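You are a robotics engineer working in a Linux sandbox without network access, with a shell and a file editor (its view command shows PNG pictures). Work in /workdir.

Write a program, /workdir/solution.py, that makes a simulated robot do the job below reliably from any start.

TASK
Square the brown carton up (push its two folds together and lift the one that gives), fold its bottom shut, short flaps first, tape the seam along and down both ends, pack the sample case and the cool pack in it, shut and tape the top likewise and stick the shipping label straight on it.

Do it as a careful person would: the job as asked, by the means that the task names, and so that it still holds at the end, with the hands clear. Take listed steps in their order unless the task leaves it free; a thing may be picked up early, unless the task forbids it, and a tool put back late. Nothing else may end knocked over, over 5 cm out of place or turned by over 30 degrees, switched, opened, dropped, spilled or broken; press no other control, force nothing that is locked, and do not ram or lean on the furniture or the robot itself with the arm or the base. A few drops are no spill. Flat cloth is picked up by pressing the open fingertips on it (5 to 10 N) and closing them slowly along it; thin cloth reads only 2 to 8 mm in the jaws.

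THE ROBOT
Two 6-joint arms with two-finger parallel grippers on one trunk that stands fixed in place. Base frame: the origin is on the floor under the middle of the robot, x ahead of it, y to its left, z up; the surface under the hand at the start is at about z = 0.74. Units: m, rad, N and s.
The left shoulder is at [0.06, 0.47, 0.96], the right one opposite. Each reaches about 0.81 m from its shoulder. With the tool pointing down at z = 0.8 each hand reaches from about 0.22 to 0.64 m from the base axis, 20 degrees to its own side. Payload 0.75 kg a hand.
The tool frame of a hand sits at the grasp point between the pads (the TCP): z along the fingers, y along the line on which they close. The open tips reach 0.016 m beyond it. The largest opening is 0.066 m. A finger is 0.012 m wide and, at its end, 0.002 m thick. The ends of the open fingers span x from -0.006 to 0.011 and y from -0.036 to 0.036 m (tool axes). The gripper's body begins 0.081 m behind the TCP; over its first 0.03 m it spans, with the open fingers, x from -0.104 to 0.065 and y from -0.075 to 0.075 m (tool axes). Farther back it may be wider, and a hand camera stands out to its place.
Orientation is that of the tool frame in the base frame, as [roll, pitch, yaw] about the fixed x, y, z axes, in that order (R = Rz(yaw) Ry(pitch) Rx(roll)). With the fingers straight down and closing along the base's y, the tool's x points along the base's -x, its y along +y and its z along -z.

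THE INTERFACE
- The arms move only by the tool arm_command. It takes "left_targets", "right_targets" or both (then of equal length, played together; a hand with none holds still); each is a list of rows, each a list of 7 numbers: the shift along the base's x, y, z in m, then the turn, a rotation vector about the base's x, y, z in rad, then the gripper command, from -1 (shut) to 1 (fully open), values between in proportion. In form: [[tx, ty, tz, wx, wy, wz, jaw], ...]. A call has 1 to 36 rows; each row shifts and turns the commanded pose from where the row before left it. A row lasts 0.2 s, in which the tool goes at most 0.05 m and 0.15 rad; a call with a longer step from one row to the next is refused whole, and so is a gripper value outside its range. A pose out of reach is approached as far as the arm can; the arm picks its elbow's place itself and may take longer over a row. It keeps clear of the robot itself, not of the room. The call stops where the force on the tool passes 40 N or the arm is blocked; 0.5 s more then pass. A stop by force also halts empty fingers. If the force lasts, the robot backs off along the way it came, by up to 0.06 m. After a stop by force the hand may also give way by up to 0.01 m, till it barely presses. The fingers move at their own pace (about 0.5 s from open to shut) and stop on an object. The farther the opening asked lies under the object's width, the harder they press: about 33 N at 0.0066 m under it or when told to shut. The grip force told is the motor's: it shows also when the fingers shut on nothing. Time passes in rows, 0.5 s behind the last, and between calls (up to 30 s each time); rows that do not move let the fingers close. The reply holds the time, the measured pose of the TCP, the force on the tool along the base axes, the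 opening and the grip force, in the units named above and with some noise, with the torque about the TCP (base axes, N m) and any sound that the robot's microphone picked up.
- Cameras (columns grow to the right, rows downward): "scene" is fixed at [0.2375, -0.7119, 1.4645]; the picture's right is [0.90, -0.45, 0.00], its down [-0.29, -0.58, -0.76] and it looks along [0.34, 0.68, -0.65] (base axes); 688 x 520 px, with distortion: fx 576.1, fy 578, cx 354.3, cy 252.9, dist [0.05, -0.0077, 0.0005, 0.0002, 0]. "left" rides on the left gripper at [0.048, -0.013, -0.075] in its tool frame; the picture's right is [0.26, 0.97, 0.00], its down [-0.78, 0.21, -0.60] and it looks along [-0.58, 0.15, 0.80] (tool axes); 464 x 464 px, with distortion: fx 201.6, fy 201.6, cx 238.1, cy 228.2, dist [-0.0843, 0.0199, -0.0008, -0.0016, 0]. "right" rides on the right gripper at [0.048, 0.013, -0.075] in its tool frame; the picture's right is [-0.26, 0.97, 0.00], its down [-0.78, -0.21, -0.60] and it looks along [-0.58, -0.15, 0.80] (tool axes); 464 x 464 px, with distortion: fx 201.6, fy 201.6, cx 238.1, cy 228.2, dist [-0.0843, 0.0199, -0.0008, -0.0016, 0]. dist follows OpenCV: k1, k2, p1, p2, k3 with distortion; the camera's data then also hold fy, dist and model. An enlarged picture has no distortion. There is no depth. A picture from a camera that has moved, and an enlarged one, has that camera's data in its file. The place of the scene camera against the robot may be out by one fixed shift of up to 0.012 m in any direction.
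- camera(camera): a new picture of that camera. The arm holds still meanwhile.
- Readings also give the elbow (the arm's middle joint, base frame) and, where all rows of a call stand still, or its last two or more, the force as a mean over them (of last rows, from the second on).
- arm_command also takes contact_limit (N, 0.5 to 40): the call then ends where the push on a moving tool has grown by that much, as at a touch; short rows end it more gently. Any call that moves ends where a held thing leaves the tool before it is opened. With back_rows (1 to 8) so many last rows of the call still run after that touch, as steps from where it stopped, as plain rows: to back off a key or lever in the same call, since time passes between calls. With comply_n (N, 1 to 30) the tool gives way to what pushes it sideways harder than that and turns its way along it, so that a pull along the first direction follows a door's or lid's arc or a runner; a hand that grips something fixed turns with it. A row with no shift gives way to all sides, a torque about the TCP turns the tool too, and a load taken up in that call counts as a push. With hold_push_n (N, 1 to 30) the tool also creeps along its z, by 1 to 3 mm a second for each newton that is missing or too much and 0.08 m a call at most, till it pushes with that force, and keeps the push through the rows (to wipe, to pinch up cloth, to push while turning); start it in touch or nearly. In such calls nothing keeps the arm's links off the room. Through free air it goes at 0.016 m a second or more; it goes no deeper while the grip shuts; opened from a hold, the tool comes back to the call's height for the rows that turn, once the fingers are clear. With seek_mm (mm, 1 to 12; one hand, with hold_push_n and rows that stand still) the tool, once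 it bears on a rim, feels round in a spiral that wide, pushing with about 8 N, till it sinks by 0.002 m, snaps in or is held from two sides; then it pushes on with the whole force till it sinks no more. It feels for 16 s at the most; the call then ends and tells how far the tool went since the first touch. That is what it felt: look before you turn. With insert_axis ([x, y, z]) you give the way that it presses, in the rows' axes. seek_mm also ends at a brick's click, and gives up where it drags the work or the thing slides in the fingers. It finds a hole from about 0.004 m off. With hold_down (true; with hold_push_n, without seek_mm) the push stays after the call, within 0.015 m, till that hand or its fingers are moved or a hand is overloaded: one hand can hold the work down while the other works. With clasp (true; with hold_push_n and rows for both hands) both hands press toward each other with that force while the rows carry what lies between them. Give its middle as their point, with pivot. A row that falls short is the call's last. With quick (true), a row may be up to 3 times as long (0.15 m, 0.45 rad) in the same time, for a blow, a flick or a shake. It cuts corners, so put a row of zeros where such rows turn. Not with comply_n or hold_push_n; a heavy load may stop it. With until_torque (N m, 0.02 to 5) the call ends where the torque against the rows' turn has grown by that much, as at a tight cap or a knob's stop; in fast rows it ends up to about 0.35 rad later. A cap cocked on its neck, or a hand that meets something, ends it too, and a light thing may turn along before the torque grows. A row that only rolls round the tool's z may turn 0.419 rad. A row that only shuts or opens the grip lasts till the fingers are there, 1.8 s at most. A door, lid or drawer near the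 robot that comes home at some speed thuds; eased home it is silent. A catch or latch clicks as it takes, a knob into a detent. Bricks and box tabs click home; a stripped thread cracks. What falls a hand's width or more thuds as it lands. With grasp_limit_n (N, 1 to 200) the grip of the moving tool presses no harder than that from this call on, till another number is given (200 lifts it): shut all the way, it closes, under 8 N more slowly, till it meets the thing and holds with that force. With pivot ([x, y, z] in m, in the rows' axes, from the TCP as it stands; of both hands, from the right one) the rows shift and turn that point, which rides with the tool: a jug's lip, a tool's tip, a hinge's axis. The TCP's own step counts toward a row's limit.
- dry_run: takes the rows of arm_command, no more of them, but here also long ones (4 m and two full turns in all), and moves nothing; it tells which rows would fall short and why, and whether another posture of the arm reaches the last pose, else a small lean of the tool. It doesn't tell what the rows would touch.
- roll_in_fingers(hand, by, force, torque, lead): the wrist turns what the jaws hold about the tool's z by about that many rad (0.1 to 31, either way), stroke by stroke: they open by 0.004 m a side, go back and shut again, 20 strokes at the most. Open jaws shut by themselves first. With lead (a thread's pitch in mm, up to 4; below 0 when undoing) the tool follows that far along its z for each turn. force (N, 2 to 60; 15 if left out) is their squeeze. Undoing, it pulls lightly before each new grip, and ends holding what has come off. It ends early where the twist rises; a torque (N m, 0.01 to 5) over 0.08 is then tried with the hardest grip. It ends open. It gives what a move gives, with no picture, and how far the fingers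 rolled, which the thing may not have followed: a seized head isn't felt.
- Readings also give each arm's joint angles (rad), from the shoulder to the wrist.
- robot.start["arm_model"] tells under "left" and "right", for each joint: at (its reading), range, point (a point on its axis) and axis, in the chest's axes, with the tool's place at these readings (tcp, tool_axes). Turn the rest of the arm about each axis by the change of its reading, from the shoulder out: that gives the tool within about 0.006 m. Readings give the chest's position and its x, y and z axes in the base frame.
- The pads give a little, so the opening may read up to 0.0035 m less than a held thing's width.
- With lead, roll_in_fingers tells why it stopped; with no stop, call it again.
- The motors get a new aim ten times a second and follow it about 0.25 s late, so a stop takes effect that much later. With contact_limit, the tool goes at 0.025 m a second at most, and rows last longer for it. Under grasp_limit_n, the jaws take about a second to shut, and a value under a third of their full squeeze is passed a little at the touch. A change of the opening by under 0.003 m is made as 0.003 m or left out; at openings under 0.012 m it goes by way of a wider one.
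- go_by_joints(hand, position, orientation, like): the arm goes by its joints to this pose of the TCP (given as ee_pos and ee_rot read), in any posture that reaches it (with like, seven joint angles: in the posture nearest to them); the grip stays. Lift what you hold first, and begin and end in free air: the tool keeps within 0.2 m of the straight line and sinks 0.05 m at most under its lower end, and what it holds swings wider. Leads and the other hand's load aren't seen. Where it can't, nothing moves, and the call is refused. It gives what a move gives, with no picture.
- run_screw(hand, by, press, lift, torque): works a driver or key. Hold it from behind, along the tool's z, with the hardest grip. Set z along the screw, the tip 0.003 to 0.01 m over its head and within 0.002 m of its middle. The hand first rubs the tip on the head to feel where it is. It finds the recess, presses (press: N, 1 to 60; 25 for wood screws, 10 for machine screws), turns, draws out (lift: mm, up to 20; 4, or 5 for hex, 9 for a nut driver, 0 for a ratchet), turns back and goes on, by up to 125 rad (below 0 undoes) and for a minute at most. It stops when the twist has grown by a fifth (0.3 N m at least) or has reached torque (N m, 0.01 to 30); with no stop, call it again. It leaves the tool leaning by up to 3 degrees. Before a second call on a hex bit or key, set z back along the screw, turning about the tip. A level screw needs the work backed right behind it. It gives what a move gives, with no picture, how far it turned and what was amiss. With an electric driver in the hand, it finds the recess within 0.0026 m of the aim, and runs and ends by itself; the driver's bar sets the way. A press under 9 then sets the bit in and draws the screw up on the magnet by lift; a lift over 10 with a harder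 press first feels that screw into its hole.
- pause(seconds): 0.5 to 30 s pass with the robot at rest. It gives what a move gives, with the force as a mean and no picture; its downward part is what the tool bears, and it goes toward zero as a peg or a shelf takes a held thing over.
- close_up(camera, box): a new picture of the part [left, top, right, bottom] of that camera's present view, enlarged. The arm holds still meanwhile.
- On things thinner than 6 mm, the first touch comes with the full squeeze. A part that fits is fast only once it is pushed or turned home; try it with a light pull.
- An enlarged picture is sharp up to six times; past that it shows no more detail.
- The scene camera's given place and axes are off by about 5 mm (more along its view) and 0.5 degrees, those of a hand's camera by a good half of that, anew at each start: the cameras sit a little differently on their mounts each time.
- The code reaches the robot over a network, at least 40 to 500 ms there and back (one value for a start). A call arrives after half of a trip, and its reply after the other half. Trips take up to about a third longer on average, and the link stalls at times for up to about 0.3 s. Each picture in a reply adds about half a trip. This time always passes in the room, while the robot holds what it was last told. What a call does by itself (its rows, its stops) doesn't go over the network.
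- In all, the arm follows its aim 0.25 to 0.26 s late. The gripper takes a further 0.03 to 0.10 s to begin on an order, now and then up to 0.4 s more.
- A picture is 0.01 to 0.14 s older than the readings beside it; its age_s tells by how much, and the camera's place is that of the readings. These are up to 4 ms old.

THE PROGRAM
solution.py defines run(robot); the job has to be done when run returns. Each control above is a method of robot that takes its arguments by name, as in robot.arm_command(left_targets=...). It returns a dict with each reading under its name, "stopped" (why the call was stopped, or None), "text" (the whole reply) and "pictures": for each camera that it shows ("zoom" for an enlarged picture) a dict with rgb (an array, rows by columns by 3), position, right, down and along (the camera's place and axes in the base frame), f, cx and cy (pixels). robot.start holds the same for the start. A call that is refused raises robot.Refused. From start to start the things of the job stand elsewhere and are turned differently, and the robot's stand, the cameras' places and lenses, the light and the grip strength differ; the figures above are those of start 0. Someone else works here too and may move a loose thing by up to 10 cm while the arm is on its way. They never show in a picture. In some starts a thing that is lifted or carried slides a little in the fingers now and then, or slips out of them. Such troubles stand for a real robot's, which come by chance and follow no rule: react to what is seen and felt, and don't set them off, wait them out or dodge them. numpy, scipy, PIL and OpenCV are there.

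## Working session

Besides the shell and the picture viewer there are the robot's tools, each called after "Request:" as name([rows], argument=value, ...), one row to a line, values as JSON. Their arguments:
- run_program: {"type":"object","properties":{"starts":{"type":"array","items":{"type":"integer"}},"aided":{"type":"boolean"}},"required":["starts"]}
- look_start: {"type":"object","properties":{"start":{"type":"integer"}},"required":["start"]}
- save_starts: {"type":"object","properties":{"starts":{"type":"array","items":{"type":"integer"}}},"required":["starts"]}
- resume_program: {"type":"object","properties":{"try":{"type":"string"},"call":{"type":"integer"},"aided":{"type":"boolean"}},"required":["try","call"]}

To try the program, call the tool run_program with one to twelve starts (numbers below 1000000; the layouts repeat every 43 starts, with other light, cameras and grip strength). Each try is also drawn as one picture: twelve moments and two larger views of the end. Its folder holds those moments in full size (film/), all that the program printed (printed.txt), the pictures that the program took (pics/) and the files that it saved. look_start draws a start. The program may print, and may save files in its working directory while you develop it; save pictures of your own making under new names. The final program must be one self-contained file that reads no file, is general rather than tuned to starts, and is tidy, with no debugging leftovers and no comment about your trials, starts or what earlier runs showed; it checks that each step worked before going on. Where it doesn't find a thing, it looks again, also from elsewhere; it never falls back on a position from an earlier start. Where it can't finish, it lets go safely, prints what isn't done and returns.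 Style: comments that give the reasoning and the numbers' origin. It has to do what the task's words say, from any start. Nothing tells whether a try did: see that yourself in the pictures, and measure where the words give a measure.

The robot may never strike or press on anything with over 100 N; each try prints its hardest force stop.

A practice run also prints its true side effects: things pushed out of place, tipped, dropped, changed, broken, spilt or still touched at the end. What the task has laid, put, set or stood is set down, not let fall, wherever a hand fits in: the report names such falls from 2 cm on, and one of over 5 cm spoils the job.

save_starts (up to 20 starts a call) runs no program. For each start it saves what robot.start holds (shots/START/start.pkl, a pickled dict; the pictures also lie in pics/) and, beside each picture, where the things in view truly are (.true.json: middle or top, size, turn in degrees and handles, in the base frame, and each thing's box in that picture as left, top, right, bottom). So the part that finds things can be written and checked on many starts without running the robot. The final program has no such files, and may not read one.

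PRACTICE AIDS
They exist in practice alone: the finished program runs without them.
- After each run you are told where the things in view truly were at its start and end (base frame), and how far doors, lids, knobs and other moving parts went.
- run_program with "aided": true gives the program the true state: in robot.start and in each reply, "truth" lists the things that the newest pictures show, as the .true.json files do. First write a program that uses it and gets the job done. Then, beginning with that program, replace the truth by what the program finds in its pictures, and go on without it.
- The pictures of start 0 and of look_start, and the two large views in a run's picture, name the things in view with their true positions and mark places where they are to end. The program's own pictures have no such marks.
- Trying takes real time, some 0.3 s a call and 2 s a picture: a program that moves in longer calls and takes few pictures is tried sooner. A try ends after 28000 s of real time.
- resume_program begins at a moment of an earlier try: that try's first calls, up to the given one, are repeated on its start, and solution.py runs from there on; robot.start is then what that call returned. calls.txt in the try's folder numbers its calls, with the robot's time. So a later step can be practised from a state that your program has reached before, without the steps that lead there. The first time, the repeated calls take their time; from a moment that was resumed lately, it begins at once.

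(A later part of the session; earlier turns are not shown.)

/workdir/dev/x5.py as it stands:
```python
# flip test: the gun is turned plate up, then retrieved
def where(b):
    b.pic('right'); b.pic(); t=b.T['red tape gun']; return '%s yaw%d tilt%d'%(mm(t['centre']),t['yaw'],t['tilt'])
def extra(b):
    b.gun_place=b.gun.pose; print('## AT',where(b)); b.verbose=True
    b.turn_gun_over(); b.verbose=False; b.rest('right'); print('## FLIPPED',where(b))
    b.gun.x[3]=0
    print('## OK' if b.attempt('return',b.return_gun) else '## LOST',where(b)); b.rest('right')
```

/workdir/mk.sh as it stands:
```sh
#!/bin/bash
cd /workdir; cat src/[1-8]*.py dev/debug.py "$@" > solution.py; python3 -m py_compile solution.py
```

```bash
cd /workdir; echo "UNTIL=1" > dev/cur.py; ./mk.sh dev/cur.py dev/x5.py; cat src/65_packing.py; cat rs.sh; cat dev/debug.py
```

```text
# ---------------------------------------------------------------- packing

# The left hand cannot reach into the carton and the right one not the tray, so things change hands on the table here.
RELAY = placed(0.275, -0.11, TABLE, -SQUARE)
BEHIND_RELAY = placed(0.47, -0.135, TABLE, 0)
FLOOR = HEIGHT - 0.0065         # below the rim
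ITEM_SLIP = (0.006, 0.0005, 0.006, 0.01, 0.15, 0.01)


def takes(grasp):
    """The ways down to an item, either way round."""
    return {turn: [take.but(shift=0.08 * Z), take] for turn in (0, np.pi) for take in [placed(0, 0, 0, turn) @ grasp.but(jaw=OPEN)]}


def squared(grasp):
    """Once it is lifted, an item lies flat against the fingers."""
    return Pose(grasp.p * V(1, 0, 1), rx(-np.arctan(grasp.R[2, 1] / grasp.R[1, 1])) @ grasp.R, SHUT)


class Packing(FlapWork):

    def open_top(self):
        self.bring(BEHIND_RELAY, 0.02, 6)
        self.splay()

    def to_relay(self, item):
        return [self.on_table(RELAY, 0.025).but(shift=(item.half[2] + z) * Z) for z in (0.06, 0.02, 0)]

    def pick(self, h, item, grasps, way):
        """Take an item by one of the grasps that can then take it along the way."""
        options = {(k, turn): (take, [pose @ squared(grasp) for pose in way])
                   for k, grasp in enumerate(grasps) for turn, take in takes(grasp).items()}
        k, turn = self.fetch(h, item, options)
        take = takes(grasps[k])[turn][1]
        self.settle({h: item.pose @ take.but(shift=0.04 * Z)})
        self.confirm(item, (h, 'scene'))
        take = item.pose @ take
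        self.ease(h, take)
        self.grip(h, SHUT, 20)
        self.check_grip(h, item)
        self.hold(h, item, squared(grasps[k]))
        self.move({h: take.but(shift=0.035 * Z, jaw=SHUT)}, step=0.015)

    def put(self, h, way, opening=0.066):
        """Set down what the hand holds, along a way given as poses of the item."""
        item, grasp = self.arm[h].held
        self.travel(h, way[0] @ grasp, self.rate(h, [pose @ grasp for pose in way], [self.carton])[1])
        self.measure_held(h, ITEM_SLIP)
        grasp = self.arm[h].held[1]
        self.settle({h: [pose @ grasp for pose in way[:-1]]}, step=0.015)
        self.bear({h: [pose @ grasp for pose in dense(way[-2:])[1:]]}, 2, jam=0.012)
        self.check_grip(h, item)
        self.release(h, opening)
        item.put(way[-1])
        item.x[3] = way[-1].p[2] - item.half[2]
        self.move({h: [pose @ grasp.but(jaw=jaw_for(opening)) for pose in way[-2::-1]]}, step=0.02)

    def put_items_down(self):
        for h, arm in self.arm.items():
            if arm.held and isinstance(arm.held[0], Item):
                self.put(h, self.to_relay(arm.held[0]))

    def relay(self, item):
        """The left hand leans along the item to reach far. If it lies close to the carton, the right one leans across it."""
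        top = item.half[2] * Z
        grasps = dict(left=[Pose(top - 0.008 * Z, lean(tilt, 0, side)) for side in (-1, 1) for tilt in (25, 35, 45)],
                      right=[tip_at(top - 0.017 * Z, rx(rad(roll)) @ lean(tilt, 0, -1)) for tilt in (0, 25) for roll in (0, 15, -15)])
        for h in HANDS:
            if self.room_at(h, item, [way for grasp in grasps[h] for way in takes(grasp).values()]) > TIGHT:
                self.pick(h, item, grasps[h], self.to_relay(item))
                self.put(h, self.to_relay(item))
                return self.rest(h)
        if norm(item.pose.p - self.to_relay(item)[-1].p) < 0.13:
            self.draw_clear(item)

    def draw_clear(self, item):
        """Too close to the carton for a finger to get behind it, an item is drawn back by a press on its top."""
        def spots():
            return [item.pose.but(shift=(self.to_relay(item)[-1].p - item.pose.p) * share) for share in (ZERO, X, X + Y)]

        presses = [touching(item.half[2] * Z, Z, lean(tilt, azimuth, -1)) for tilt in (25, 45) for azimuth in range(0, 360, 45)]
        press = presses[self.approach(item, lambda: item.pose, ('right', 'scene'), right={
            k: [press.but(shift=0.06 * Z)] + [item.pose.inv() @ spot @ press for spot in spots()]
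            for k, press in enumerate(presses)})['right']]
        self.ease('right', item.pose @ press.but(shift=0.004 * Z))
        self.bear(dict(right=[spot @ press.but(push=-8 * Z) for spot in dense(spots())]), 4, jam=0.04)
        item.put(spots()[-1])
        self.move(dict(right=[item.pose @ press, item.pose @ press.but(shift=0.06 * Z)]))
        self.rest('right')
        self.find(item)

    def packed(self, item):
        return np.abs(self.carton.rim.inv() @ item.pose.p)[:2].max() < 0.06

    def stow(self, item, x, y, roll):
        """The fingers are thick, so the hand leans away from the wall that the item goes next to."""
        carton, grasp = self.carton, Pose((item.half[2] - 0.002) * Z, lean(0, 0, -1))
        self.put_items_down()
        self.rest(*HANDS)
        self.find(item)
        if not self.packed(item):
            self.bring(self.on_table(BEHIND_RELAY, 0.22), 0.015, 8)
            if self.room_at('right', item, takes(grasp).values()) < 0.12 and norm(item.pose.p - self.to_relay(item)[-1].p) > 0.02:
                self.relay(item)
            self.find(carton)
            low = item.half[2] + item.half[1] * abs(np.sin(rad(roll))) - FLOOR
            way = [carton.rim @ Pose(V(x, y, low + z), rx(rad(roll)))
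                   for y, z, roll in ((-0.02, 0.18, max(12, roll)), (y, 0.045, roll), (y, 0, roll))]
            self.pick('right', item, [grasp], way)
            self.put('right', way, 0.06)
            item.x[3] = carton.rim.p[2] - FLOOR
            if not self.look(item, ('right',)) or not self.packed(item):
                raise Trouble('the %s is not seen in the carton' % item.name)
        self.things.remove(item)


#!/bin/bash
# rs.sh run step until [verbose steps]: build for a resume and print the call number
cd /workdir; R=$(basename runs/$1*); echo "RESUME=('$R',$2); UNTIL=$3; VERBOSE=($4,)" | sed 's/(,)/()/' > dev/cur.py; ./mk.sh dev/cur.py $5
grep -h "^== $2 " runs/$R/log.txt | tail -1; echo $R

# ======== debug harness
import sys, pickle, time, types, os, io, traceback
np.set_printoptions(precision=3, suppress=True, linewidth=200)
_m=sys.modules.setdefault('sol',types.ModuleType('sol'))
def _register():
    for k,v in list(globals().items()):
        if isinstance(v,type) and k[0].isupper() and v.__module__==Pose.__module__ and k!='Rotation': setattr(_m,k,v)
    for v in list(vars(_m).values()):
        if isinstance(v,type): v.__module__='sol'
def mm(v): return re.sub(r' +',' ',str(np.round(np.asarray(v)*1e3).astype(int))).replace('[ ','[')
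def ints(v): return re.sub(r' +',' ',str(np.round(np.asarray(v)).astype(int))).replace('[ ','[')
NAMES={'carton':'brown carton','tape gun':'red tape gun'}
class DJob(Job):
    verbose=False; moved=None
    def __init__(s,robot):
        s.n=0; s.T={}; s.fresh={}; s.npic=0; s.hist=[]; s.note(robot.start); super().__init__(robot)
    def note(s,r):
        if r.get('truth') is not None and (r.get('truth') or not s.fresh):
            s.fresh={t['name'].replace('brown carton ',''):t for t in r['truth']}; s.T.update(s.fresh)
    def state(s): return {k:v for k,v in s.__dict__.items() if k not in('robot','hist','verbose')}|{'reply':{k:v for k,v in s.reply.items() if k!='pictures'}}
    def call(s,name,**k):
        r=super().call(name,**k); s.n+=1; s.note(r)
        s.hist.append((s.n,name,k,{a:b for a,b in r.items() if a not in('pictures','truth')}))
        if name in('camera','close_up'): s.npic+=1
        why=(r.get('stopped') or '')+' '.join(l for l in r['text'].split('\n') if 'out of reach' in l)
        if why and 'as was asked' not in why: print('  STOP',s.n,why[:160])
        for l in r['text'].split('\n'):
            if 'heard' in l and 'rip' not in l: print('  [%d]'%s.n,l[:100])
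        return r
    def move(s,ways,*a,**k):
        r=super().move(ways,*a,**k)
        if s.verbose and k.get('step')!=.048: s.show('mv',['right'] if 'right' in ways and s.arm['right'].held else list(ways))
        return r
    def errors(s,thing):
        t=s.T.get(NAMES.get(thing.name,thing.name))
        if not t: return ''
        if thing is s.carton:
            if thing.stance=='tube': return 'e%s %.1f'%(mm(thing.x[:2]-t['centre'][:2]),deg(wrap(thing.x[2]-rad(t['yaw']))))+' | '+s.flaps()
            try: l,r=[V(*s.T[k+' wall']['centre']) for k in HANDS]
            except KeyError: return ''
            return 'e%s %.1f'%(mm(thing.pose.p-(l+r)/2),deg(wrap(thing.x[2]-np.arctan2(*(r-l)[1::-1]),np.pi)))+' | '+s.flaps()
        return 'e%s %.1f'%(mm(thing.pose.p-t['centre']),deg(wrap(thing.x[2]-rad(t['yaw']+90*(thing is s.label)),np.pi)))
    def flaps(s):
        o=''
        for k,t in sorted(s.T.items()):
            if 'now' in t and abs(t['now'])>=1 and k not in ('right wall','left wall'): o+=''.join(w[0] for w in k.split()[:2])+':%d '%(t['now'] if k!='back wall' else 180-t['now'])
        return o
    def measure(s,thing,views,*a,**k):
        t=s.T.get(NAMES.get(thing.name,thing.name))
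        if t and thing.seen and thing is not s.carton and norm(thing.x[:2]-t['centre'][:2])>.03: s.moved!=thing.name and setattr(s,'moved',thing.name) is None and print('  MOVED',thing.name,mm(V(*t['centre'][:2])-thing.x[:2]))
        x0=thing.x.copy(); was=thing.seen
        FITS.clear(); t0=time.process_time(); ok=super().measure(thing,views,*a,**k); f=FITS[-1] if FITS else None
        x=thing.x
        if ok and was and norm(x[:2]-x0[:2])>.03: print('  JUMP',thing.name,mm(x[:2]-x0[:2]))
        print('  [%d] %s %s %s'%(s.n,'saw' if ok else 'MISSED',thing.name,''.join(w.eye.name[0] for w in views)),' '.join('%.2f/%d'%(f.share,f.met) for f in FITS),
              (mm(x[:2])+' %.0f '%deg(x[2])+(ints(deg(x[3:8]))+' ' if thing is s.carton else '')+s.errors(thing)) if ok else '')
        LOOKS.append(pickle.dumps(dict(n=s.n,ok=ok,thing=thing,fit=f,pictures=[(w.eye.name,w.n,w.q) for w in views],optics=s.optics,T=s.T)))
        return ok
    def view(s,name):
        w=super().view(name); w.n=s.n; return w
    def rate(s,h,way,skip=(),bend=None):
        r=super().rate(h,way,skip,bend); s.last_rate=getattr(s,'last_rate',[])[-30:]+[r[0]]; return r
    def approach(s,thing,origin,cameras=CAMERAS,bend=None,**o):
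        c=super().approach(thing,origin,cameras,bend,**o)
        print('  approach',{h[0]:(k,int(100*s.rate(h,[origin()@p for p in o[h][k]],[thing],bend)[0])) for h,k in c.items()}); return c
    def roller(s):
        a=s.arm['right']; T=s.read('right'); G=T@a.held[1].inv(); K=s.carton.rim
        o='est%s s%.0f'%(mm(K.inv()@(G@Gun.roller)),deg(np.arctan2(G.R[0,0],-G.R[2,0])))
        g=s.fresh.get('red tape gun')
        try:
            c=V(*g['centre']); d=unit(V(*g['handles'][0])-c); w=-T.R[:,2]; w=unit(w-d*(w@d)); e=np.cross(w,d); u=-.984*d+.178*e; v=-.178*d-.984*e
            l,r=[V(*s.T[k+' wall']['centre']) for k in HANDS]; Kt=Pose((l+r)/2+HEIGHT/2*Z,K.R)
            o+=' true%s s%.0f'%(mm(Kt.inv()@(c+Gun.roller[0]*u+Gun.roller[1]*v)),deg(np.arctan2(u[0],-u[2])))+' o%.0f/%.0f'%(deg(np.arcsin(u@K.R[:,1])),deg(np.arcsin(G.R[:,0]@K.R[:,1])))
        except (KeyError,TypeError): pass
        return o+' T%.2f w%.0f'%(s.twist('right'),1e3*s.width('right'))
    def measure_held(s,h,*a,**k):
        ok=super().measure_held(h,*a,**k); f=FITS[-1]; th,g=s.arm[h].held
        print('  [%d] held %.2f/%d d%s %s'%(s.n,f.share,f.met,mm(f.x[:3]),ints(deg(f.x[3:]))),s.roller() if th is s.gun else ''); return ok
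    def see_label(s,e,*a):
        r=super().see_label(e,*a); f=FITS[-1]; print('  [%d] LABEL %.2f/%d'%(s.n,f.share,f.met),mm(f.x[:3]),deg(f.x[3:]).round(1),'dyaw %.1f'%deg(r.yaw-e.yaw) if r else ''); return r
    def roll_on_wall(s,*a):
        n=len(s.hist); r=super().roll_on_wall(*a); print('  [%d] WALL %.1f tw%.0f sh%s rips%d b%s'%(s.n,r[0],r[1],mm(r[2]),sum('rip' in l for x in s.hist[n:] for l in x[3]['text'].split('\n') if 'heard' in l),mm(s.bias)),s.roller()); return r
    def find_wall(s,*a):
        r=super().find_wall(*a); print('  [%d] FOUND idle%.2f'%(s.n,r),s.roller()); return r
    def lacks_tape(s,wall):
        r=super().lacks_tape(wall); print('  [%d] END'%s.n,'NF'[wall],'BARE' if r else 'taped'); return r
    def recover(s):
        print('  RETRY',s.n,np.round(getattr(s,'last_rate',[])[-4:],2)); s.show(); s.pic(); v=s.verbose; s.verbose=False; super().recover(); s.verbose=v
    def pic(s,cam='scene'): return s.call('camera',camera=cam)['pictures'][cam]
    def zoom_at(s,p,half=0.2):
        c=SCENE[0]; d=np.asarray(p)-c['position']; z=d@c['along']
        u=c['cx']+c['f']*(d@c['right'])/z; v=c['cy']+c['f']*(d@c['down'])/z; w=half*c['f']/z
        try: s.call('close_up',camera='scene',box=[int(b) for b in (max(0,u-w*1.33),max(0,v-w),min(688,u+w*1.33),min(520,v+w))])
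        except s.robot.Refused: pass
    def show(s,tag='',hands=HANDS):
        o='  [%d] %s'%(s.n,tag)
        if hands==['right'] and s.arm['right'].held and s.arm['right'].held[0] is s.gun: return print(o,s.roller(),'rip'*s.heard('rip'))
        for h in hands:
            r=s.read(h); g=s.goal(h); o+=' |%s%s e%s F%s w%.0f'%(h[0],mm(r.p),mm(r.p-g.p),ints(s.reply[h+'_contact_force']),1e3*s.width(h))
        c=s.fresh.get('brown carton')
        print(o,('C%s y%d t%s '%(mm(c['centre']),c['yaw'],c['tilt'])+s.flaps()) if c else '')
FITS=[]; LOOKS=[]; SCENE=[]
_fit=Fit.__init__
def _init(self,*a,**k): _fit(self,*a,**k); FITS.append(self)
Fit.__init__=_init
RESUME=None; UNTIL=99; VERBOSE=(); SNAP=(6,8,9,12,13,15,18)
def before(b): pass
def midway(b,n,jaws):
    b.n=n; b.reply=b.robot.start; b.note(b.robot.start)
    for h,j in zip(HANDS,jaws): b.arm[h].goal=b.arm[h].goal.but(jaw=j)
    b.trim(*HANDS)
def extra(b): pass
def run(robot):
    cv2.setNumThreads(1); sys.stdout=open('log.txt','w',buffering=1); _register(); states={}; first=0
    if RESUME:
        old=pickle.load(open(f'/workdir/runs/{RESUME[0]}/states.pkl','rb')); first=RESUME[1]
        states={k:v for k,v in old.items() if k=='scene' or k<first}; SCENE.append(old['scene'])
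        b=DJob.__new__(DJob); b.__dict__.update(pickle.loads(old[first])); b.robot=robot; b.hist=[]; b.npic=0; b.fixtures=ROOM+b.fixtures[-1:]
    else:
        b=DJob(robot); SCENE.append({k:v for k,v in robot.start['pictures']['scene'].items() if k!='rgb'})
    states['scene']=SCENE[0]; t0=time.time()
    try:
        before(b)
        for i,(what,step) in enumerate(b.steps()):
            if i<first: continue
            states[i]=pickle.dumps(b.state()); print('== %d %s (call %d, t %.0f, real %.0f)'%(i,what,b.n,b.reply['t'],time.time()-t0))
            if i>=UNTIL: break
            b.verbose=i in VERBOSE
            if not b.attempt(what,step) and (step not in(b.return_gun,b.check_tape) or b.arm['right'].held): b.verbose=False; b.give_up(); raise Trouble('gave up')
            b.verbose=False
            if i in SNAP: b.zoom_at(b.carton.pose.p,.15)
        else:
            states[i+1]=pickle.dumps(b.state()); print('== %d ALL DONE (call %d, t %.0f, real %.0f)'%(i+1,b.n,b.reply['t'],time.time()-t0))
        extra(b)
    except Trouble as e:
        print('TROUBLE',b.n,e,np.round(getattr(b,'last_rate',[])[-6:],2)); b.show(); b.pic(); b.pic('left'); b.pic('right')
    except Exception: print('CRASH',traceback.format_exc()[-900:])
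    finally:
        pickle.dump(b.hist,open('hist.pkl','wb')); pickle.dump(states,open('states.pkl','wb')); pickle.dump(LOOKS,open('looks.pkl','wb'))
```

Request:
run_program(starts=[302,3109], aided=true)

```text
start 302: the program ran to its end; ended at 217 s after 132 calls; force stops 0; side effects: none; picture: runs/112_start302/film.png
truly, at the start (base frame, m): brown carton middle [0.386, -0.147, 0.742], turned -78.0 degrees; sample case middle [0.446, 0.139, 0.771], turned -103.0 degrees; brown carton inside top [0.342, -0.156, 0.816], turned -78.0 degrees; cool pack middle [0.344, 0.163, 0.761], turned -103.0 degrees; shipping label middle [0.586, 0.09, 0.815], turned -79.0 degrees; cold goods tray middle [0.395, 0.151, 0.748], turned -103.0 degrees; brown carton back wall middle [0.416, -0.288, 0.751], turned to 178.0 degrees (shut 90.0, open 0.0); brown carton back bottom flap middle [0.331, -0.307, 0.751], turned to 0.0 degrees (shut 90.0, open 0.0); brown carton front bottom flap middle [0.3, -0.165, 0.742], turned to 0.0 degrees (shut 90.0, open 0.0); brown carton left wall middle [0.379, -0.115, 0.748], turned to 2.0 degrees (shut 90.0, open 0.0); brown carton left bottom flap middle [0.297, -0.132, 0.748], turned to 0.0 degrees (shut 90.0, open 0.0); brown carton left top flap middle [0.46, -0.097, 0.748], turned to 0.0 degrees (shut 90.0, open 0.0); brown carton back top flap middle [0.502, -0.27, 0.751], turned to 0.0 degrees (shut 90.0, open 0.0); brown carton front top flap middle [0.471, -0.128, 0.742], turned to 0.0 degrees (shut 90.0, open 0.0); label feeder middle [0.612, 0.095, 0.777], turned -79.0 degrees; red tape gun middle [0.47, -0.502, 0.769], turned 4.0 degrees
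truly, at the end (base frame, m): brown carton middle [0.384, -0.134, 0.742], turned -78.0 degrees; sample case middle [0.446, 0.139, 0.771], turned -103.0 degrees; brown carton inside top [0.341, -0.143, 0.816], turned -78.0 degrees; cool pack middle [0.344, 0.163, 0.761], turned -103.0 degrees; shipping label middle [0.586, 0.09, 0.815], turned -79.0 degrees; brown carton back bottom flap middle [0.33, -0.294, 0.751], turned to 0.0 degrees (shut 90.0, open 0.0); cold goods tray middle [0.395, 0.151, 0.748], turned -103.0 degrees; brown carton back wall middle [0.415, -0.275, 0.751], turned to 178.0 degrees (shut 90.0, open 0.0); red tape gun middle [0.471, -0.5, 0.769], turned 5.0 degrees; brown carton back top flap middle [0.501, -0.256, 0.751], turned to 0.0 degrees (shut 90.0, open 0.0); brown carton front bottom flap middle [0.299, -0.152, 0.742], turned to 0.0 degrees (shut 90.0, open 0.0); brown carton left bottom flap middle [0.295, -0.12, 0.748], turned to 0.0 degrees (shut 90.0, open 0.0); brown carton left wall middle [0.377, -0.102, 0.748], turned to 2.0 degrees (shut 90.0, open 0.0); label feeder middle [0.612, 0.095, 0.777], turned -79.0 degrees; brown carton front top flap middle [0.47, -0.115, 0.742], turned to 0.0 degrees (shut 90.0, open 0.0); brown carton left top flap middle [0.459, -0.084, 0.748], turned to 0.0 degrees (shut 90.0, open 0.0)
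truly, parts that move: brown carton back wall turns from 90 (shut) to 0 (open) degrees: 178 at the start, 178 to 178 on the way, 178 at the end; brown carton back bottom flap turns from 90 (shut) to 0 (open) degrees: 0 at the start, 0 to 0 on the way, 0 at the end; brown carton front bottom flap turns from 90 (shut) to 0 (open) degrees: 0 at the start, 0 to 0 on the way, 0 at the end; brown carton left wall turns from 90 (shut) to 0 (open) degrees: 2 at the start, 2 to 2 on the way, 2 at the end; brown carton left bottom flap turns from 90 (shut) to 0 (open) degrees: 0 at the start, 0 to 0 on the way, 0 at the end; brown carton left top flap turns from 90 (shut) to 0 (open) degrees: 0 at the start, 0 to 0 on the way, 0 at the end; brown carton back top flap turns from 90 (shut) to 0 (open) degrees: 0 at the start, 0 to 0 on the way, 0 at the end; brown carton front top flap turns from 90 (shut) to 0 (open) degrees: 0 at the start, 0 to 0 on the way, 0 at the end

start 3109: the program ran to its end; ended at 248 s after 133 calls; force stops 0; side effects: none; picture: runs/112_start3109/film.png
truly, at the start (base frame, m): sample case middle [0.423, 0.128, 0.771], turned -176.0 degrees; brown carton inside top [0.426, -0.149, 0.816], turned -130.0 degrees; cool pack middle [0.415, 0.232, 0.761], turned -176.0 degrees; shipping label middle [0.601, 0.103, 0.815], turned -74.0 degrees; brown carton back bottom flap middle [0.299, -0.231, 0.751], turned to 0.0 degrees (shut 90.0, open 0.0); brown carton back wall middle [0.366, -0.288, 0.751], turned to 178.0 degrees (shut 90.0, open 0.0); brown carton front bottom flap middle [0.393, -0.121, 0.742], turned to 0.0 degrees (shut 90.0, open 0.0); brown carton left bottom flap middle [0.417, -0.098, 0.748],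 turned to 0.0 degrees (shut 90.0, open 0.0); brown carton left wall middle [0.481, -0.153, 0.748], turned to 2.0 degrees (shut 90.0, open 0.0); brown carton back top flap middle [0.433, -0.345, 0.751], turned to 0.0 degrees (shut 90.0, open 0.0); brown carton front top flap middle [0.526, -0.234, 0.742], turned to 0.0 degrees (shut 90.0, open 0.0); cold goods tray middle [0.419, 0.18, 0.748], turned -176.0 degrees; brown carton left top flap middle [0.545, -0.207, 0.748], turned to 0.0 degrees (shut 90.0, open 0.0); label feeder middle [0.626, 0.11, 0.777], turned -74.0 degrees; red tape gun middle [0.439, -0.53, 0.769], turned -22.0 degrees
truly, at the end (base frame, m): sample case middle [0.423, 0.128, 0.771], turned -176.0 degrees; brown carton inside top [0.426, -0.149, 0.816], turned -130.0 degrees; cool pack middle [0.415, 0.232, 0.761], turned -176.0 degrees; shipping label middle [0.601, 0.103, 0.815], turned -74.0 degrees; brown carton right wall middle [0.345, -0.313, 0.744], turned to 2.0 degrees (shut 90.0, open 0.0); brown carton back wall middle [0.366, -0.288, 0.751], turned to 178.0 degrees (shut 90.0, open 0.0); brown carton right bottom flap middle [0.281, -0.259, 0.744], turned to -0.0 degrees (shut 90.0, open 0.0); brown carton back bottom flap middle [0.299, -0.231, 0.751], turned to 0.0 degrees (shut 90.0, open 0.0); brown carton right top flap middle [0.409, -0.367, 0.744], turned to -0.0 degrees (shut 90.0, open 0.0); brown carton back top flap middle [0.433, -0.345, 0.751], turned to 0.0 degrees (shut 90.0, open 0.0); cold goods tray middle [0.419, 0.18, 0.748], turned -176.0 degrees; red tape gun middle [0.44, -0.532, 0.769], turned -22.0 degrees; brown carton front bottom flap middle [0.393, -0.121, 0.742], turned to 0.0 degrees (shut 90.0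, open 0.0); brown carton front top flap middle [0.526, -0.234, 0.742], turned to 0.0 degrees (shut 90.0, open 0.0); brown carton left wall middle [0.481, -0.153, 0.748], turned to 2.0 degrees (shut 90.0, open 0.0); brown carton left bottom flap middle [0.417, -0.098, 0.748], turned to 0.0 degrees (shut 90.0, open 0.0)
truly, parts that move: brown carton back bottom flap turns from 90 (shut) to 0 (open) degrees: 0 at the start, 0 to 0 on the way, 0 at the end; brown carton back wall turns from 90 (shut) to 0 (open) degrees: 178 at the start, 178 to 178 on the way, 178 at the end; brown carton front bottom flap turns from 90 (shut) to 0 (open) degrees: 0 at the start, 0 to 0 on the way, 0 at the end; brown carton left bottom flap turns from 90 (shut) to 0 (open) degrees: 0 at the start, 0 to 0 on the way, 0 at the end; brown carton left wall turns from 90 (shut) to 0 (open) degrees: 2 at the start, 2 to 2 on the way, 2 at the end; brown carton back top flap turns from 90 (shut) to 0 (open) degrees: 0 at the start, 0 to 0 on the way, 0 at the end; brown carton front top flap turns from 90 (shut) to 0 (open) degrees: 0 at the start, 0 to 0 on the way, 0 at the end; brown carton left top flap turns from 90 (shut) to 0 (open) degrees: 0 at the start, 0 to 0 on the way, 0 at the end
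```

```bash
cd /workdir; cat > dev/x6.py <<'E'
def before(b): b.gun.x=np.r_[b.gun.x[:3],0]
E
./rs.sh 110_start3104 12 13 12 dev/x6.py; grep -n -A12 '^== 12' runs/110_start3104/log.txt | head -30
```

```text
== 12 pack the sample case (call 496, t 718, real 923)
110_start3104
233:== 12 pack the sample case (call 496, t 718, real 923)
234-  [500] saw sample case slr 0.99/74 [521 173] 86 e[1 1 1] -0.2
235-  [503] saw sample case ls 1.00/128 [520 174] 86 e[0 2 1] -0.2
236-  approach {'l': ((0, 3.141592653589793), 25)}
237-  [508] saw sample case ls 0.99/121 [519 173] 86 e[-1 1 1] 0.0
238-  [519] held 1.00/98 d[1 0 0] [0 0 0] 
239-  [531] saw carton slr 0.91/243 [521 -137] -3 [92 0 1 -43 -39] e[3 -2 0] 0.6 | bb:90 bt:-44 bw:87 fb:90 ft:-39 lb:89 rb:89 
240-  [534] saw sample case rs 0.88/81 [326 -113] -90 e[2 -4 2] 0.3
241-  approach {'r': ((0, 3.141592653589793), 9)}
242-  MOVED sample case [33 -57]
243-  JUMP sample case [25 -42]
244-  [537] saw sample case rs 0.00/0 1.00/113 [350 -155] -90 e[-9 15 1] 0.7
245-Could not pack the sample case: the sample case has been moved.
```

Request:
resume_program(try="110_start3104", call=496, aided=true)

```text
start 3104: the program ran to its end; ended at 837 s after 107 calls; force stops 0; side effects: none; picture: runs/113_start3104/film.png
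truly, at the start (base frame, m): sample case middle [0.52, 0.172, 0.771], turned -94.0 degrees; brown carton inside top [0.437, -0.038, 0.816], turned -115.0 degrees; cool pack middle [0.416, 0.18, 0.761], turned -94.0 degrees; shipping label middle [0.661, 0.171, 0.815], turned -76.0 degrees; brown carton back bottom flap middle [0.337, -0.151, 0.751], turned to 0.0 degrees (shut 90.0, open 0.0); brown carton back wall middle [0.416, -0.188, 0.751], turned to 178.0 degrees (shut 90.0, open 0.0); brown carton front bottom flap middle [0.398, -0.02, 0.742], turned to 0.0 degrees (shut 90.0, open 0.0); brown carton left bottom flap middle [0.416, 0.008, 0.748], turned to 0.0 degrees (shut 90.0, open 0.0); brown carton back top flap middle [0.495, -0.225, 0.751], turned to 0.0 degrees (shut 90.0, open 0.0); brown carton left wall middle [0.492, -0.027, 0.748], turned to 2.0 degrees (shut 90.0, open 0.0); cold goods tray middle [0.468, 0.176, 0.748], turned -94.0 degrees; brown carton front top flap middle [0.557, -0.094, 0.742], turned to 0.0 degrees (shut 90.0, open 0.0); brown carton left top flap middle [0.567, -0.063, 0.748], turned to 0.0 degrees (shut 90.0, open 0.0); red tape gun middle [0.494, -0.428, 0.769], turned 21.0 degrees
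truly, at the end (base frame, m): brown carton middle [0.517, -0.21, 0.792], turned 177.0 degrees; sample case middle [0.495, -0.161, 0.774], turned 177.0 degrees; brown carton inside top [0.522, -0.136, 0.748], turned 177.0 degrees; cool pack middle [0.508, -0.098, 0.764], turned -2.0 degrees; shipping label middle [0.661, 0.171, 0.815], turned -76.0 degrees; brown carton front top flap middle [0.516, -0.233, 0.872], turned to -39.0 degrees (shut 90.0, open 0.0); brown carton right top flap middle [0.412, -0.129, 0.876], turned to 0.1 degrees (shut 90.0, open 0.0); brown carton back top flap middle [0.521, -0.035, 0.869], turned to -44.8 degrees (shut 90.0, open 0.0); brown carton left top flap middle [0.625, -0.142, 0.876], turned to 0.3 degrees (shut 90.0, open 0.0); brown carton right wall middle [0.412, -0.129, 0.792], turned to 87.5 degrees (shut 90.0, open 0.0); brown carton back wall middle [0.52, -0.061, 0.792], turned to 92.5 degrees (shut 90.0, open 0.0); brown carton left wall middle [0.625, -0.142, 0.792], turned to 87.5 degrees (shut 90.0, open 0.0); brown carton front bottom flap middle [0.52, -0.173, 0.742], turned to 90.2 degrees (shut 90.0, open 0.0); brown carton right bottom flap middle [0.449, -0.13, 0.746], turned to 89.8 degrees (shut 90.0, open 0.0); brown carton back bottom flap middle [0.518, -0.098, 0.742], turned to 90.1 degrees (shut 90.0, open 0.0); brown carton left bottom flap middle [0.588, -0.141, 0.746], turned to 89.8 degrees (shut 90.0, open 0.0)
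truly, parts that move: brown carton back bottom flap turns from 90 (shut) to 0 (open) degrees: 0 at the start, 0 to 90.4 on the way, 90.1 at the end; brown carton back wall turns from 90 (shut) to 0 (open) degrees: 178 at the start, 45 to 178 on the way, 92.5 at the end; brown carton front bottom flap turns from 90 (shut) to 0 (open) degrees: 0 at the start, -2.1 to 90.4 on the way, 90.2 at the end; brown carton left bottom flap turns from 90 (shut) to 0 (open) degrees: 0 at the start, 0 to 152.4 on the way, 89.8 at the end; brown carton back top flap turns from 90 (shut) to 0 (open) degrees: 0 at the start, -79 to 4.2 on the way, -44.8 at the end; brown carton left wall turns from 90 (shut) to 0 (open) degrees: 2 at the start, 2 to 135 on the way, 87.5 at the end; brown carton front top flap turns from 90 (shut) to 0 (open) degrees: 0 at the start, -69.9 to 2.1 on the way, -39 at the end; brown carton left top flap turns from 90 (shut) to 0 (open) degrees: 0 at the start, 0 to 0.4 on the way, 0.3 at the end
```

```bash
cd /workdir; grep -v ' mv ' runs/113_start3104/log.txt | tail -32; echo "VERBOSE=(1,5,13,14,17)" > dev/cur.py; ./mk.sh dev/cur.py; cat fail.sh
```

```text
== 12 pack the sample case (call 496, t 718, real 0)
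  [500] saw sample case slr 0.99/76 [521 173] 86 e[1 1 1] -0.1
  [503] saw sample case ls 0.99/126 [520 175] 86 e[0 3 0] -0.3
  approach {'l': ((0, 3.141592653589793), 25)}
  [508] saw sample case ls 0.95/112 [519 173] 86 e[-1 1 1] -0.0
  [518] held 1.00/99 d[1 0 0] [0 0 0] 
  [528] saw carton slr 0.92/248 [521 -137] -3 [92 0 1 -43 -39] e[3 -2 0] 0.6 | bb:90 bt:-44 bw:87 fb:90 ft:-39 lb:89 rb:89 
  [531] saw sample case rs 0.97/76 [324 -111] -90 e[2 -3 1] 0.9
  approach {'r': ((0, 3.141592653589793), 11)}
  MOVED sample case [41 -71]
  JUMP sample case [43 -74]
  [535] saw sample case rs 0.00/0 0.86/106 [367 -185] -91 e[2 -3 3] 0.1
Could not pack the sample case: the sample case has been moved.
  RETRY 535 [-0.12  0.1   0.1   0.12]
  [535]  |l[312 176 1038] e[-1 1 -1] F[3 -4 1] w66 |r[325 -112 832] e[1 -1 0] F[4 4 -2] w66 C[517 -210 792] y177 t90 bb:90 bt:-44 bw:87 fb:90 ft:-39 lb:89 rb:89 
  [547] saw carton slrlr 0.88/442 [523 -137] -3 [93 0 1 -44 -39] e[5 -2 0] 0.5 | bb:90 bt:-44 bw:87 fb:90 ft:-39 lb:89 rb:89 
  [547] saw carton slrlr 0.88/443 [524 -137] -3 [93 -1 1 -44 -39] e[5 -2 0] 0.5 | bb:90 bt:-44 bw:87 fb:90 ft:-39 lb:89 rb:89 
  [547] MISSED carton slrlr 0.69/307 0.69/309 0.69/308 0.69/308 
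  [547] MISSED carton slrlr 0.46/200 0.46/199 0.46/197 0.46/197 
  [550] saw sample case slr 1.00/62 [369 -187] -91 e[4 -5 2] -0.2
  [553] saw sample case rs 0.93/125 [367 -185] -91 e[2 -3 2] 0.3
  approach {'r': (2, 19)}
  [572] saw sample case slr 0.94/48 [326 -111] -91 e[3 -4 2] 0.0
  [575] saw carton slr 0.91/242 [523 -137] -3 [92 -1 1 -43 -39] e[4 -1 0] 0.6 | bb:90 bt:-44 bw:87 fb:90 ft:-39 lb:89 rb:89 
  [578] saw sample case rs 0.90/77 [326 -111] -91 e[3 -4 2] 0.4
  approach {'r': ((0, 3.141592653589793), 8)}
  [582] saw sample case rs 0.92/99 [325 -111] -91 e[2 -4 2] 0.3
  [593] held 0.99/122 d[-1 0 2] [0 0 0] 
  [602] saw sample case r 0.69/41 [497 -165] -3 e[2 -4 2] -0.1
== 13 fold the top shut (call 603, t 837, real 139)
#!/bin/bash
# fail.sh RUN : overview of mishaps
for r in runs/$1*; do echo "# ${r:5} $(grep -E '^== ' $r/log.txt | tail -1 | cut -c1-60)"; awk '/^==/{s=$2} /Could|CRASH|STOP|MOVED|thud|TROUBLE|JUMP/{print " ",s,$0}' $r/log.txt | uniq | cut -c1-${2:-130} | head -${3:-14}; done
```

Request:
run_program(starts=[3143,3146,3139,3141,3144,3148,3150,3153,3157,3159,3162,3170], aided=true)

```text
start 3143: the program ran to its end; ended at 2472 s after 1123 calls; force stops 0; side effects: none; picture: runs/114_start3143/film.png
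truly, at the start (base frame, m): sample case middle [0.501, 0.137, 0.771], turned -88.0 degrees; brown carton inside top [0.433, -0.147, 0.816], turned -106.0 degrees; cool pack middle [0.397, 0.132, 0.761], turned -88.0 degrees; shipping label middle [0.663, 0.128, 0.815], turned -112.0 degrees; brown carton left bottom flap middle [0.404, -0.104, 0.748], turned to 0.0 degrees (shut 90.0, open 0.0); brown carton front bottom flap middle [0.392, -0.135, 0.742], turned to 0.0 degrees (shut 90.0, open 0.0); brown carton back bottom flap middle [0.352, -0.274, 0.751], turned to 0.0 degrees (shut 90.0, open 0.0); brown carton left wall middle [0.485, -0.127, 0.748], turned to 2.0 degrees (shut 90.0, open 0.0); cold goods tray middle [0.449, 0.134, 0.748], turned -88.0 degrees; brown carton back wall middle [0.436, -0.298, 0.751], turned to 178.0 degrees (shut 90.0, open 0.0); brown carton left top flap middle [0.565, -0.15, 0.748], turned to 0.0 degrees (shut 90.0, open 0.0); brown carton front top flap middle [0.56, -0.183, 0.742], turned to 0.0 degrees (shut 90.0, open 0.0); brown carton back top flap middle [0.521, -0.322, 0.751], turned to 0.0 degrees (shut 90.0, open 0.0); label feeder middle [0.687, 0.118, 0.777], turned -112.0 degrees
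truly, at the end (base frame, m): brown carton middle [0.39, -0.208, 0.792], turned 177.0 degrees; cool pack middle [0.382, -0.097, 0.764], turned 178.0 degrees; shipping label middle [0.663, 0.128, 0.815], turned -112.0 degrees; brown carton front top flap middle [0.392, -0.178, 0.865], turned to 53.5 degrees (shut 90.0, open 0.0); brown carton right top flap middle [0.324, -0.13, 0.841], turned to 87.6 degrees (shut 90.0, open 0.0); brown carton back top flap middle [0.395, -0.089, 0.865], turned to 52.8 degrees (shut 90.0, open 0.0); cold goods tray middle [0.449, 0.134, 0.748], turned -88.0 degrees; brown carton left top flap middle [0.463, -0.138, 0.84], turned to 88.7 degrees (shut 90.0, open 0.0); brown carton right wall middle [0.287, -0.128, 0.792], turned to 89.3 degrees (shut 90.0, open 0.0); brown carton back wall middle [0.397, -0.06, 0.792], turned to 90.7 degrees (shut 90.0, open 0.0); brown carton left wall middle [0.5, -0.139, 0.792], turned to 89.3 degrees (shut 90.0, open 0.0); brown carton left bottom flap middle [0.463, -0.138, 0.745], turned to 89.7 degrees (shut 90.0, open 0.0); brown carton back bottom flap middle [0.395, -0.096, 0.742], turned to 90.0 degrees (shut 90.0, open 0.0); red tape gun middle [0.641, -0.202, 0.789], turned -76.0 degrees
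truly, parts that move: brown carton left bottom flap turns from 90 (shut) to 0 (open) degrees: 0 at the start, 0 to 153.6 on the way, 89.7 at the end; brown carton front bottom flap turns from 90 (shut) to 0 (open) degrees: 0 at the start, -1.9 to 90.6 on the way, 90 at the end; brown carton back bottom flap turns from 90 (shut) to 0 (open) degrees: 0 at the start, 0 to 90.7 on the way, 90 at the end; brown carton left wall turns from 90 (shut) to 0 (open) degrees: 2 at the start, 2 to 135 on the way, 89.3 at the end; brown carton back wall turns from 90 (shut) to 0 (open) degrees: 178 at the start, 45 to 178 on the way, 90.7 at the end; brown carton left top flap turns from 90 (shut) to 0 (open) degrees: 0 at the start, 0 to 146.5 on the way, 88.7 at the end; brown carton front top flap turns from 90 (shut) to 0 (open) degrees: 0 at the start, -65.9 to 90.8 on the way, 53.5 at the end; brown carton back top flap turns from 90 (shut) to 0 (open) degrees: 0 at the start, -77.9 to 90.6 on the way, 52.8 at the end

start 3146: the program ran to its end; ended at 1468 s after 834 calls; force stops 0; side effects: none; picture: runs/114_start3146/film.png
truly, at the start (base frame, m): sample case middle [0.405, 0.221, 0.771], turned 2.0 degrees; brown carton inside top [0.369, -0.073, 0.816], turned -106.0 degrees; cool pack middle [0.41, 0.117, 0.761], turned 2.0 degrees; shipping label middle [0.578, 0.154, 0.815], turned -62.0 degrees; brown carton back bottom flap middle [0.288, -0.201, 0.751], turned to 0.0 degrees (shut 90.0, open 0.0); brown carton back wall middle [0.372, -0.225, 0.751], turned to 178.0 degrees (shut 90.0, open 0.0); brown carton front bottom flap middle [0.327, -0.061, 0.742], turned to 0.0 degrees (shut 90.0, open 0.0); brown carton left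 bottom flap middle [0.34, -0.031, 0.748], turned to 0.0 degrees (shut 90.0, open 0.0); brown carton left wall middle [0.421, -0.054, 0.748], turned to 2.0 degrees (shut 90.0, open 0.0); brown carton back top flap middle [0.456, -0.249, 0.751], turned to 0.0 degrees (shut 90.0, open 0.0); brown carton front top flap middle [0.496, -0.109, 0.742], turned to 0.0 degrees (shut 90.0, open 0.0); brown carton left top flap middle [0.501, -0.077, 0.748], turned to 0.0 degrees (shut 90.0, open 0.0); cold goods tray middle [0.408, 0.169, 0.748], turned 2.0 degrees; red tape gun middle [0.477, -0.441, 0.769], turned 18.0 degrees; label feeder middle [0.601, 0.166, 0.777], turned -62.0 degrees
truly, at the end (base frame, m): brown carton middle [0.385, -0.215, 0.792], turned 177.0 degrees; shipping label middle [0.392, -0.115, 0.845], turned -92.0 degrees; brown carton front top flap middle [0.388, -0.178, 0.843], turned to 90.1 degrees (shut 90.0, open 0.0); brown carton right top flap middle [0.318, -0.135, 0.839], turned to 89.9 degrees (shut 90.0, open 0.0); cold goods tray middle [0.408, 0.169, 0.748], turned 2.0 degrees; brown carton left top flap middle [0.457, -0.145, 0.839], turned to 90.0 degrees (shut 90.0, open 0.0); brown carton back top flap middle [0.388, -0.103, 0.843], turned to 90.3 degrees (shut 90.0, open 0.0); red tape gun middle [0.464, -0.441, 0.769], turned 22.0 degrees; brown carton right wall middle [0.281, -0.134, 0.792], turned to 88.2 degrees (shut 90.0, open 0.0); brown carton back wall middle [0.39, -0.066, 0.792], turned to 91.8 degrees (shut 90.0, open 0.0); brown carton right bottom flap middle [0.318, -0.135, 0.745], turned to 89.7 degrees (shut 90.0, open 0.0); brown carton left wall middle [0.494, -0.146, 0.792], turned to 88.2 degrees (shut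 90.0, open 0.0); label feeder middle [0.601, 0.166, 0.777], turned -62.0 degrees
truly, parts that move: brown carton back bottom flap turns from 90 (shut) to 0 (open) degrees: 0 at the start, 0 to 90.5 on the way, 90 at the end; brown carton back wall turns from 90 (shut) to 0 (open) degrees: 178 at the start, 45 to 178 on the way, 91.8 at the end; brown carton front bottom flap turns from 90 (shut) to 0 (open) degrees: 0 at the start, -2.1 to 90.5 on the way, 90 at the end; brown carton left bottom flap turns from 90 (shut) to 0 (open) degrees: 0 at the start, 0 to 152.9 on the way, 89.7 at the end; brown carton left wall turns from 90 (shut) to 0 (open) degrees: 2 at the start, 2 to 135 on the way, 88.2 at the end; brown carton back top flap turns from 90 (shut) to 0 (open) degrees: 0 at the start, -75.9 to 90.4 on the way, 90.3 at the end; brown carton front top flap turns from 90 (shut) to 0 (open) degrees: 0 at the start, -72.5 to 90.3 on the way, 90.1 at the end; brown carton left top flap turns from 90 (shut) to 0 (open) degrees: 0 at the start, 0 to 143.2 on the way, 90 at the end

start 3139: the program ran to its end; ended at 1216 s after 768 calls; force stops 0; side effects: none; picture: runs/114_start3139/film.png
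truly, at the start (base frame, m): brown carton middle [0.366, -0.053, 0.742], turned -80.0 degrees; sample case middle [0.467, 0.297, 0.771], turned -92.0 degrees; brown carton inside top [0.322, -0.061, 0.816], turned -80.0 degrees; cool pack middle [0.363, 0.3, 0.761], turned -92.0 degrees; shipping label middle [0.602, 0.208, 0.815], turned -74.0 degrees; cold goods tray middle [0.415, 0.299, 0.748], turned -92.0 degrees; brown carton left wall middle [0.361, -0.021, 0.748], turned to 2.0 degrees (shut 90.0, open 0.0); brown carton left bottom flap middle [0.278, -0.035, 0.748], turned to 0.0 degrees (shut 90.0, open 0.0); brown carton front bottom flap middle [0.28, -0.068, 0.742], turned to 0.0 degrees (shut 90.0, open 0.0); brown carton back wall middle [0.391, -0.196, 0.751], turned to 178.0 degrees (shut 90.0, open 0.0); brown carton back bottom flap middle [0.305, -0.211, 0.751], turned to 0.0 degrees (shut 90.0, open 0.0); brown carton left top flap middle [0.443, -0.006, 0.748], turned to 0.0 degrees (shut 90.0, open 0.0); brown carton front top flap middle [0.453, -0.038, 0.742], turned to 0.0 degrees (shut 90.0, open 0.0); brown carton back top flap middle [0.478, -0.181, 0.751], turned to 0.0 degrees (shut 90.0, open 0.0); label feeder middle [0.627, 0.216, 0.777], turned -74.0 degrees; red tape gun middle [0.463, -0.362, 0.769], turned 3.0 degrees
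truly, at the end (base frame, m): brown carton middle [0.384, -0.2, 0.792], turned 178.0 degrees; shipping label middle [0.385, -0.105, 0.845], turned -92.0 degrees; brown carton front top flap middle [0.386, -0.164, 0.843], turned to 90.2 degrees (shut 90.0, open 0.0); brown carton right top flap middle [0.316, -0.122, 0.839], turned to 89.9 degrees (shut 90.0, open 0.0); red tape gun middle [0.449, -0.362, 0.769], turned 6.0 degrees; brown carton left top flap middle [0.456, -0.13, 0.839], turned to 89.9 degrees (shut 90.0, open 0.0); brown carton back top flap middle [0.386, -0.089, 0.843], turned to 90.2 degrees (shut 90.0, open 0.0); brown carton right wall middle [0.279, -0.121, 0.792], turned to 88.7 degrees (shut 90.0, open 0.0); cold goods tray middle [0.415, 0.299, 0.748], turned -92.0 degrees; brown carton back wall middle [0.387, -0.052, 0.792], turned to 91.3 degrees (shut 90.0, open 0.0); brown carton right bottom flap middle [0.316, -0.122, 0.745], turned to 89.7 degrees (shut 90.0, open 0.0); brown carton left wall middle [0.492, -0.131, 0.792], turned to 88.7 degrees (shut 90.0, open 0.0); label feeder middle [0.627, 0.216, 0.777], turned -74.0 degrees
truly, parts that move: brown carton left wall turns from 90 (shut) to 0 (open) degrees: 2 at the start, 2 to 135 on the way, 88.7 at the end; brown carton left bottom flap turns from 90 (shut) to 0 (open) degrees: 0 at the start, 0 to 152.5 on the way, 89.7 at the end; brown carton front bottom flap turns from 90 (shut) to 0 (open) degrees: 0 at the start, -1.9 to 90.5 on the way, 90 at the end; brown carton back wall turns from 90 (shut) to 0 (open) degrees: 178 at the start, 45 to 178 on the way, 91.3 at the end; brown carton back bottom flap turns from 90 (shut) to 0 (open) degrees: 0 at the start, 0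 to 90.5 on the way, 90 at the end; brown carton left top flap turns from 90 (shut) to 0 (open) degrees: 0 at the start, 0 to 146.2 on the way, 89.9 at the end; brown carton front top flap turns from 90 (shut) to 0 (open) degrees: 0 at the start, -67.5 to 90.4 on the way, 90.2 at the end; brown carton back top flap turns from 90 (shut) to 0 (open) degrees: 0 at the start, -76.2 to 90.3 on the way, 90.2 at the end

start 3141: the program ran to its end; ended at 1555 s after 856 calls; force stops 0; side effects: none; picture: runs/114_start3141/film.png
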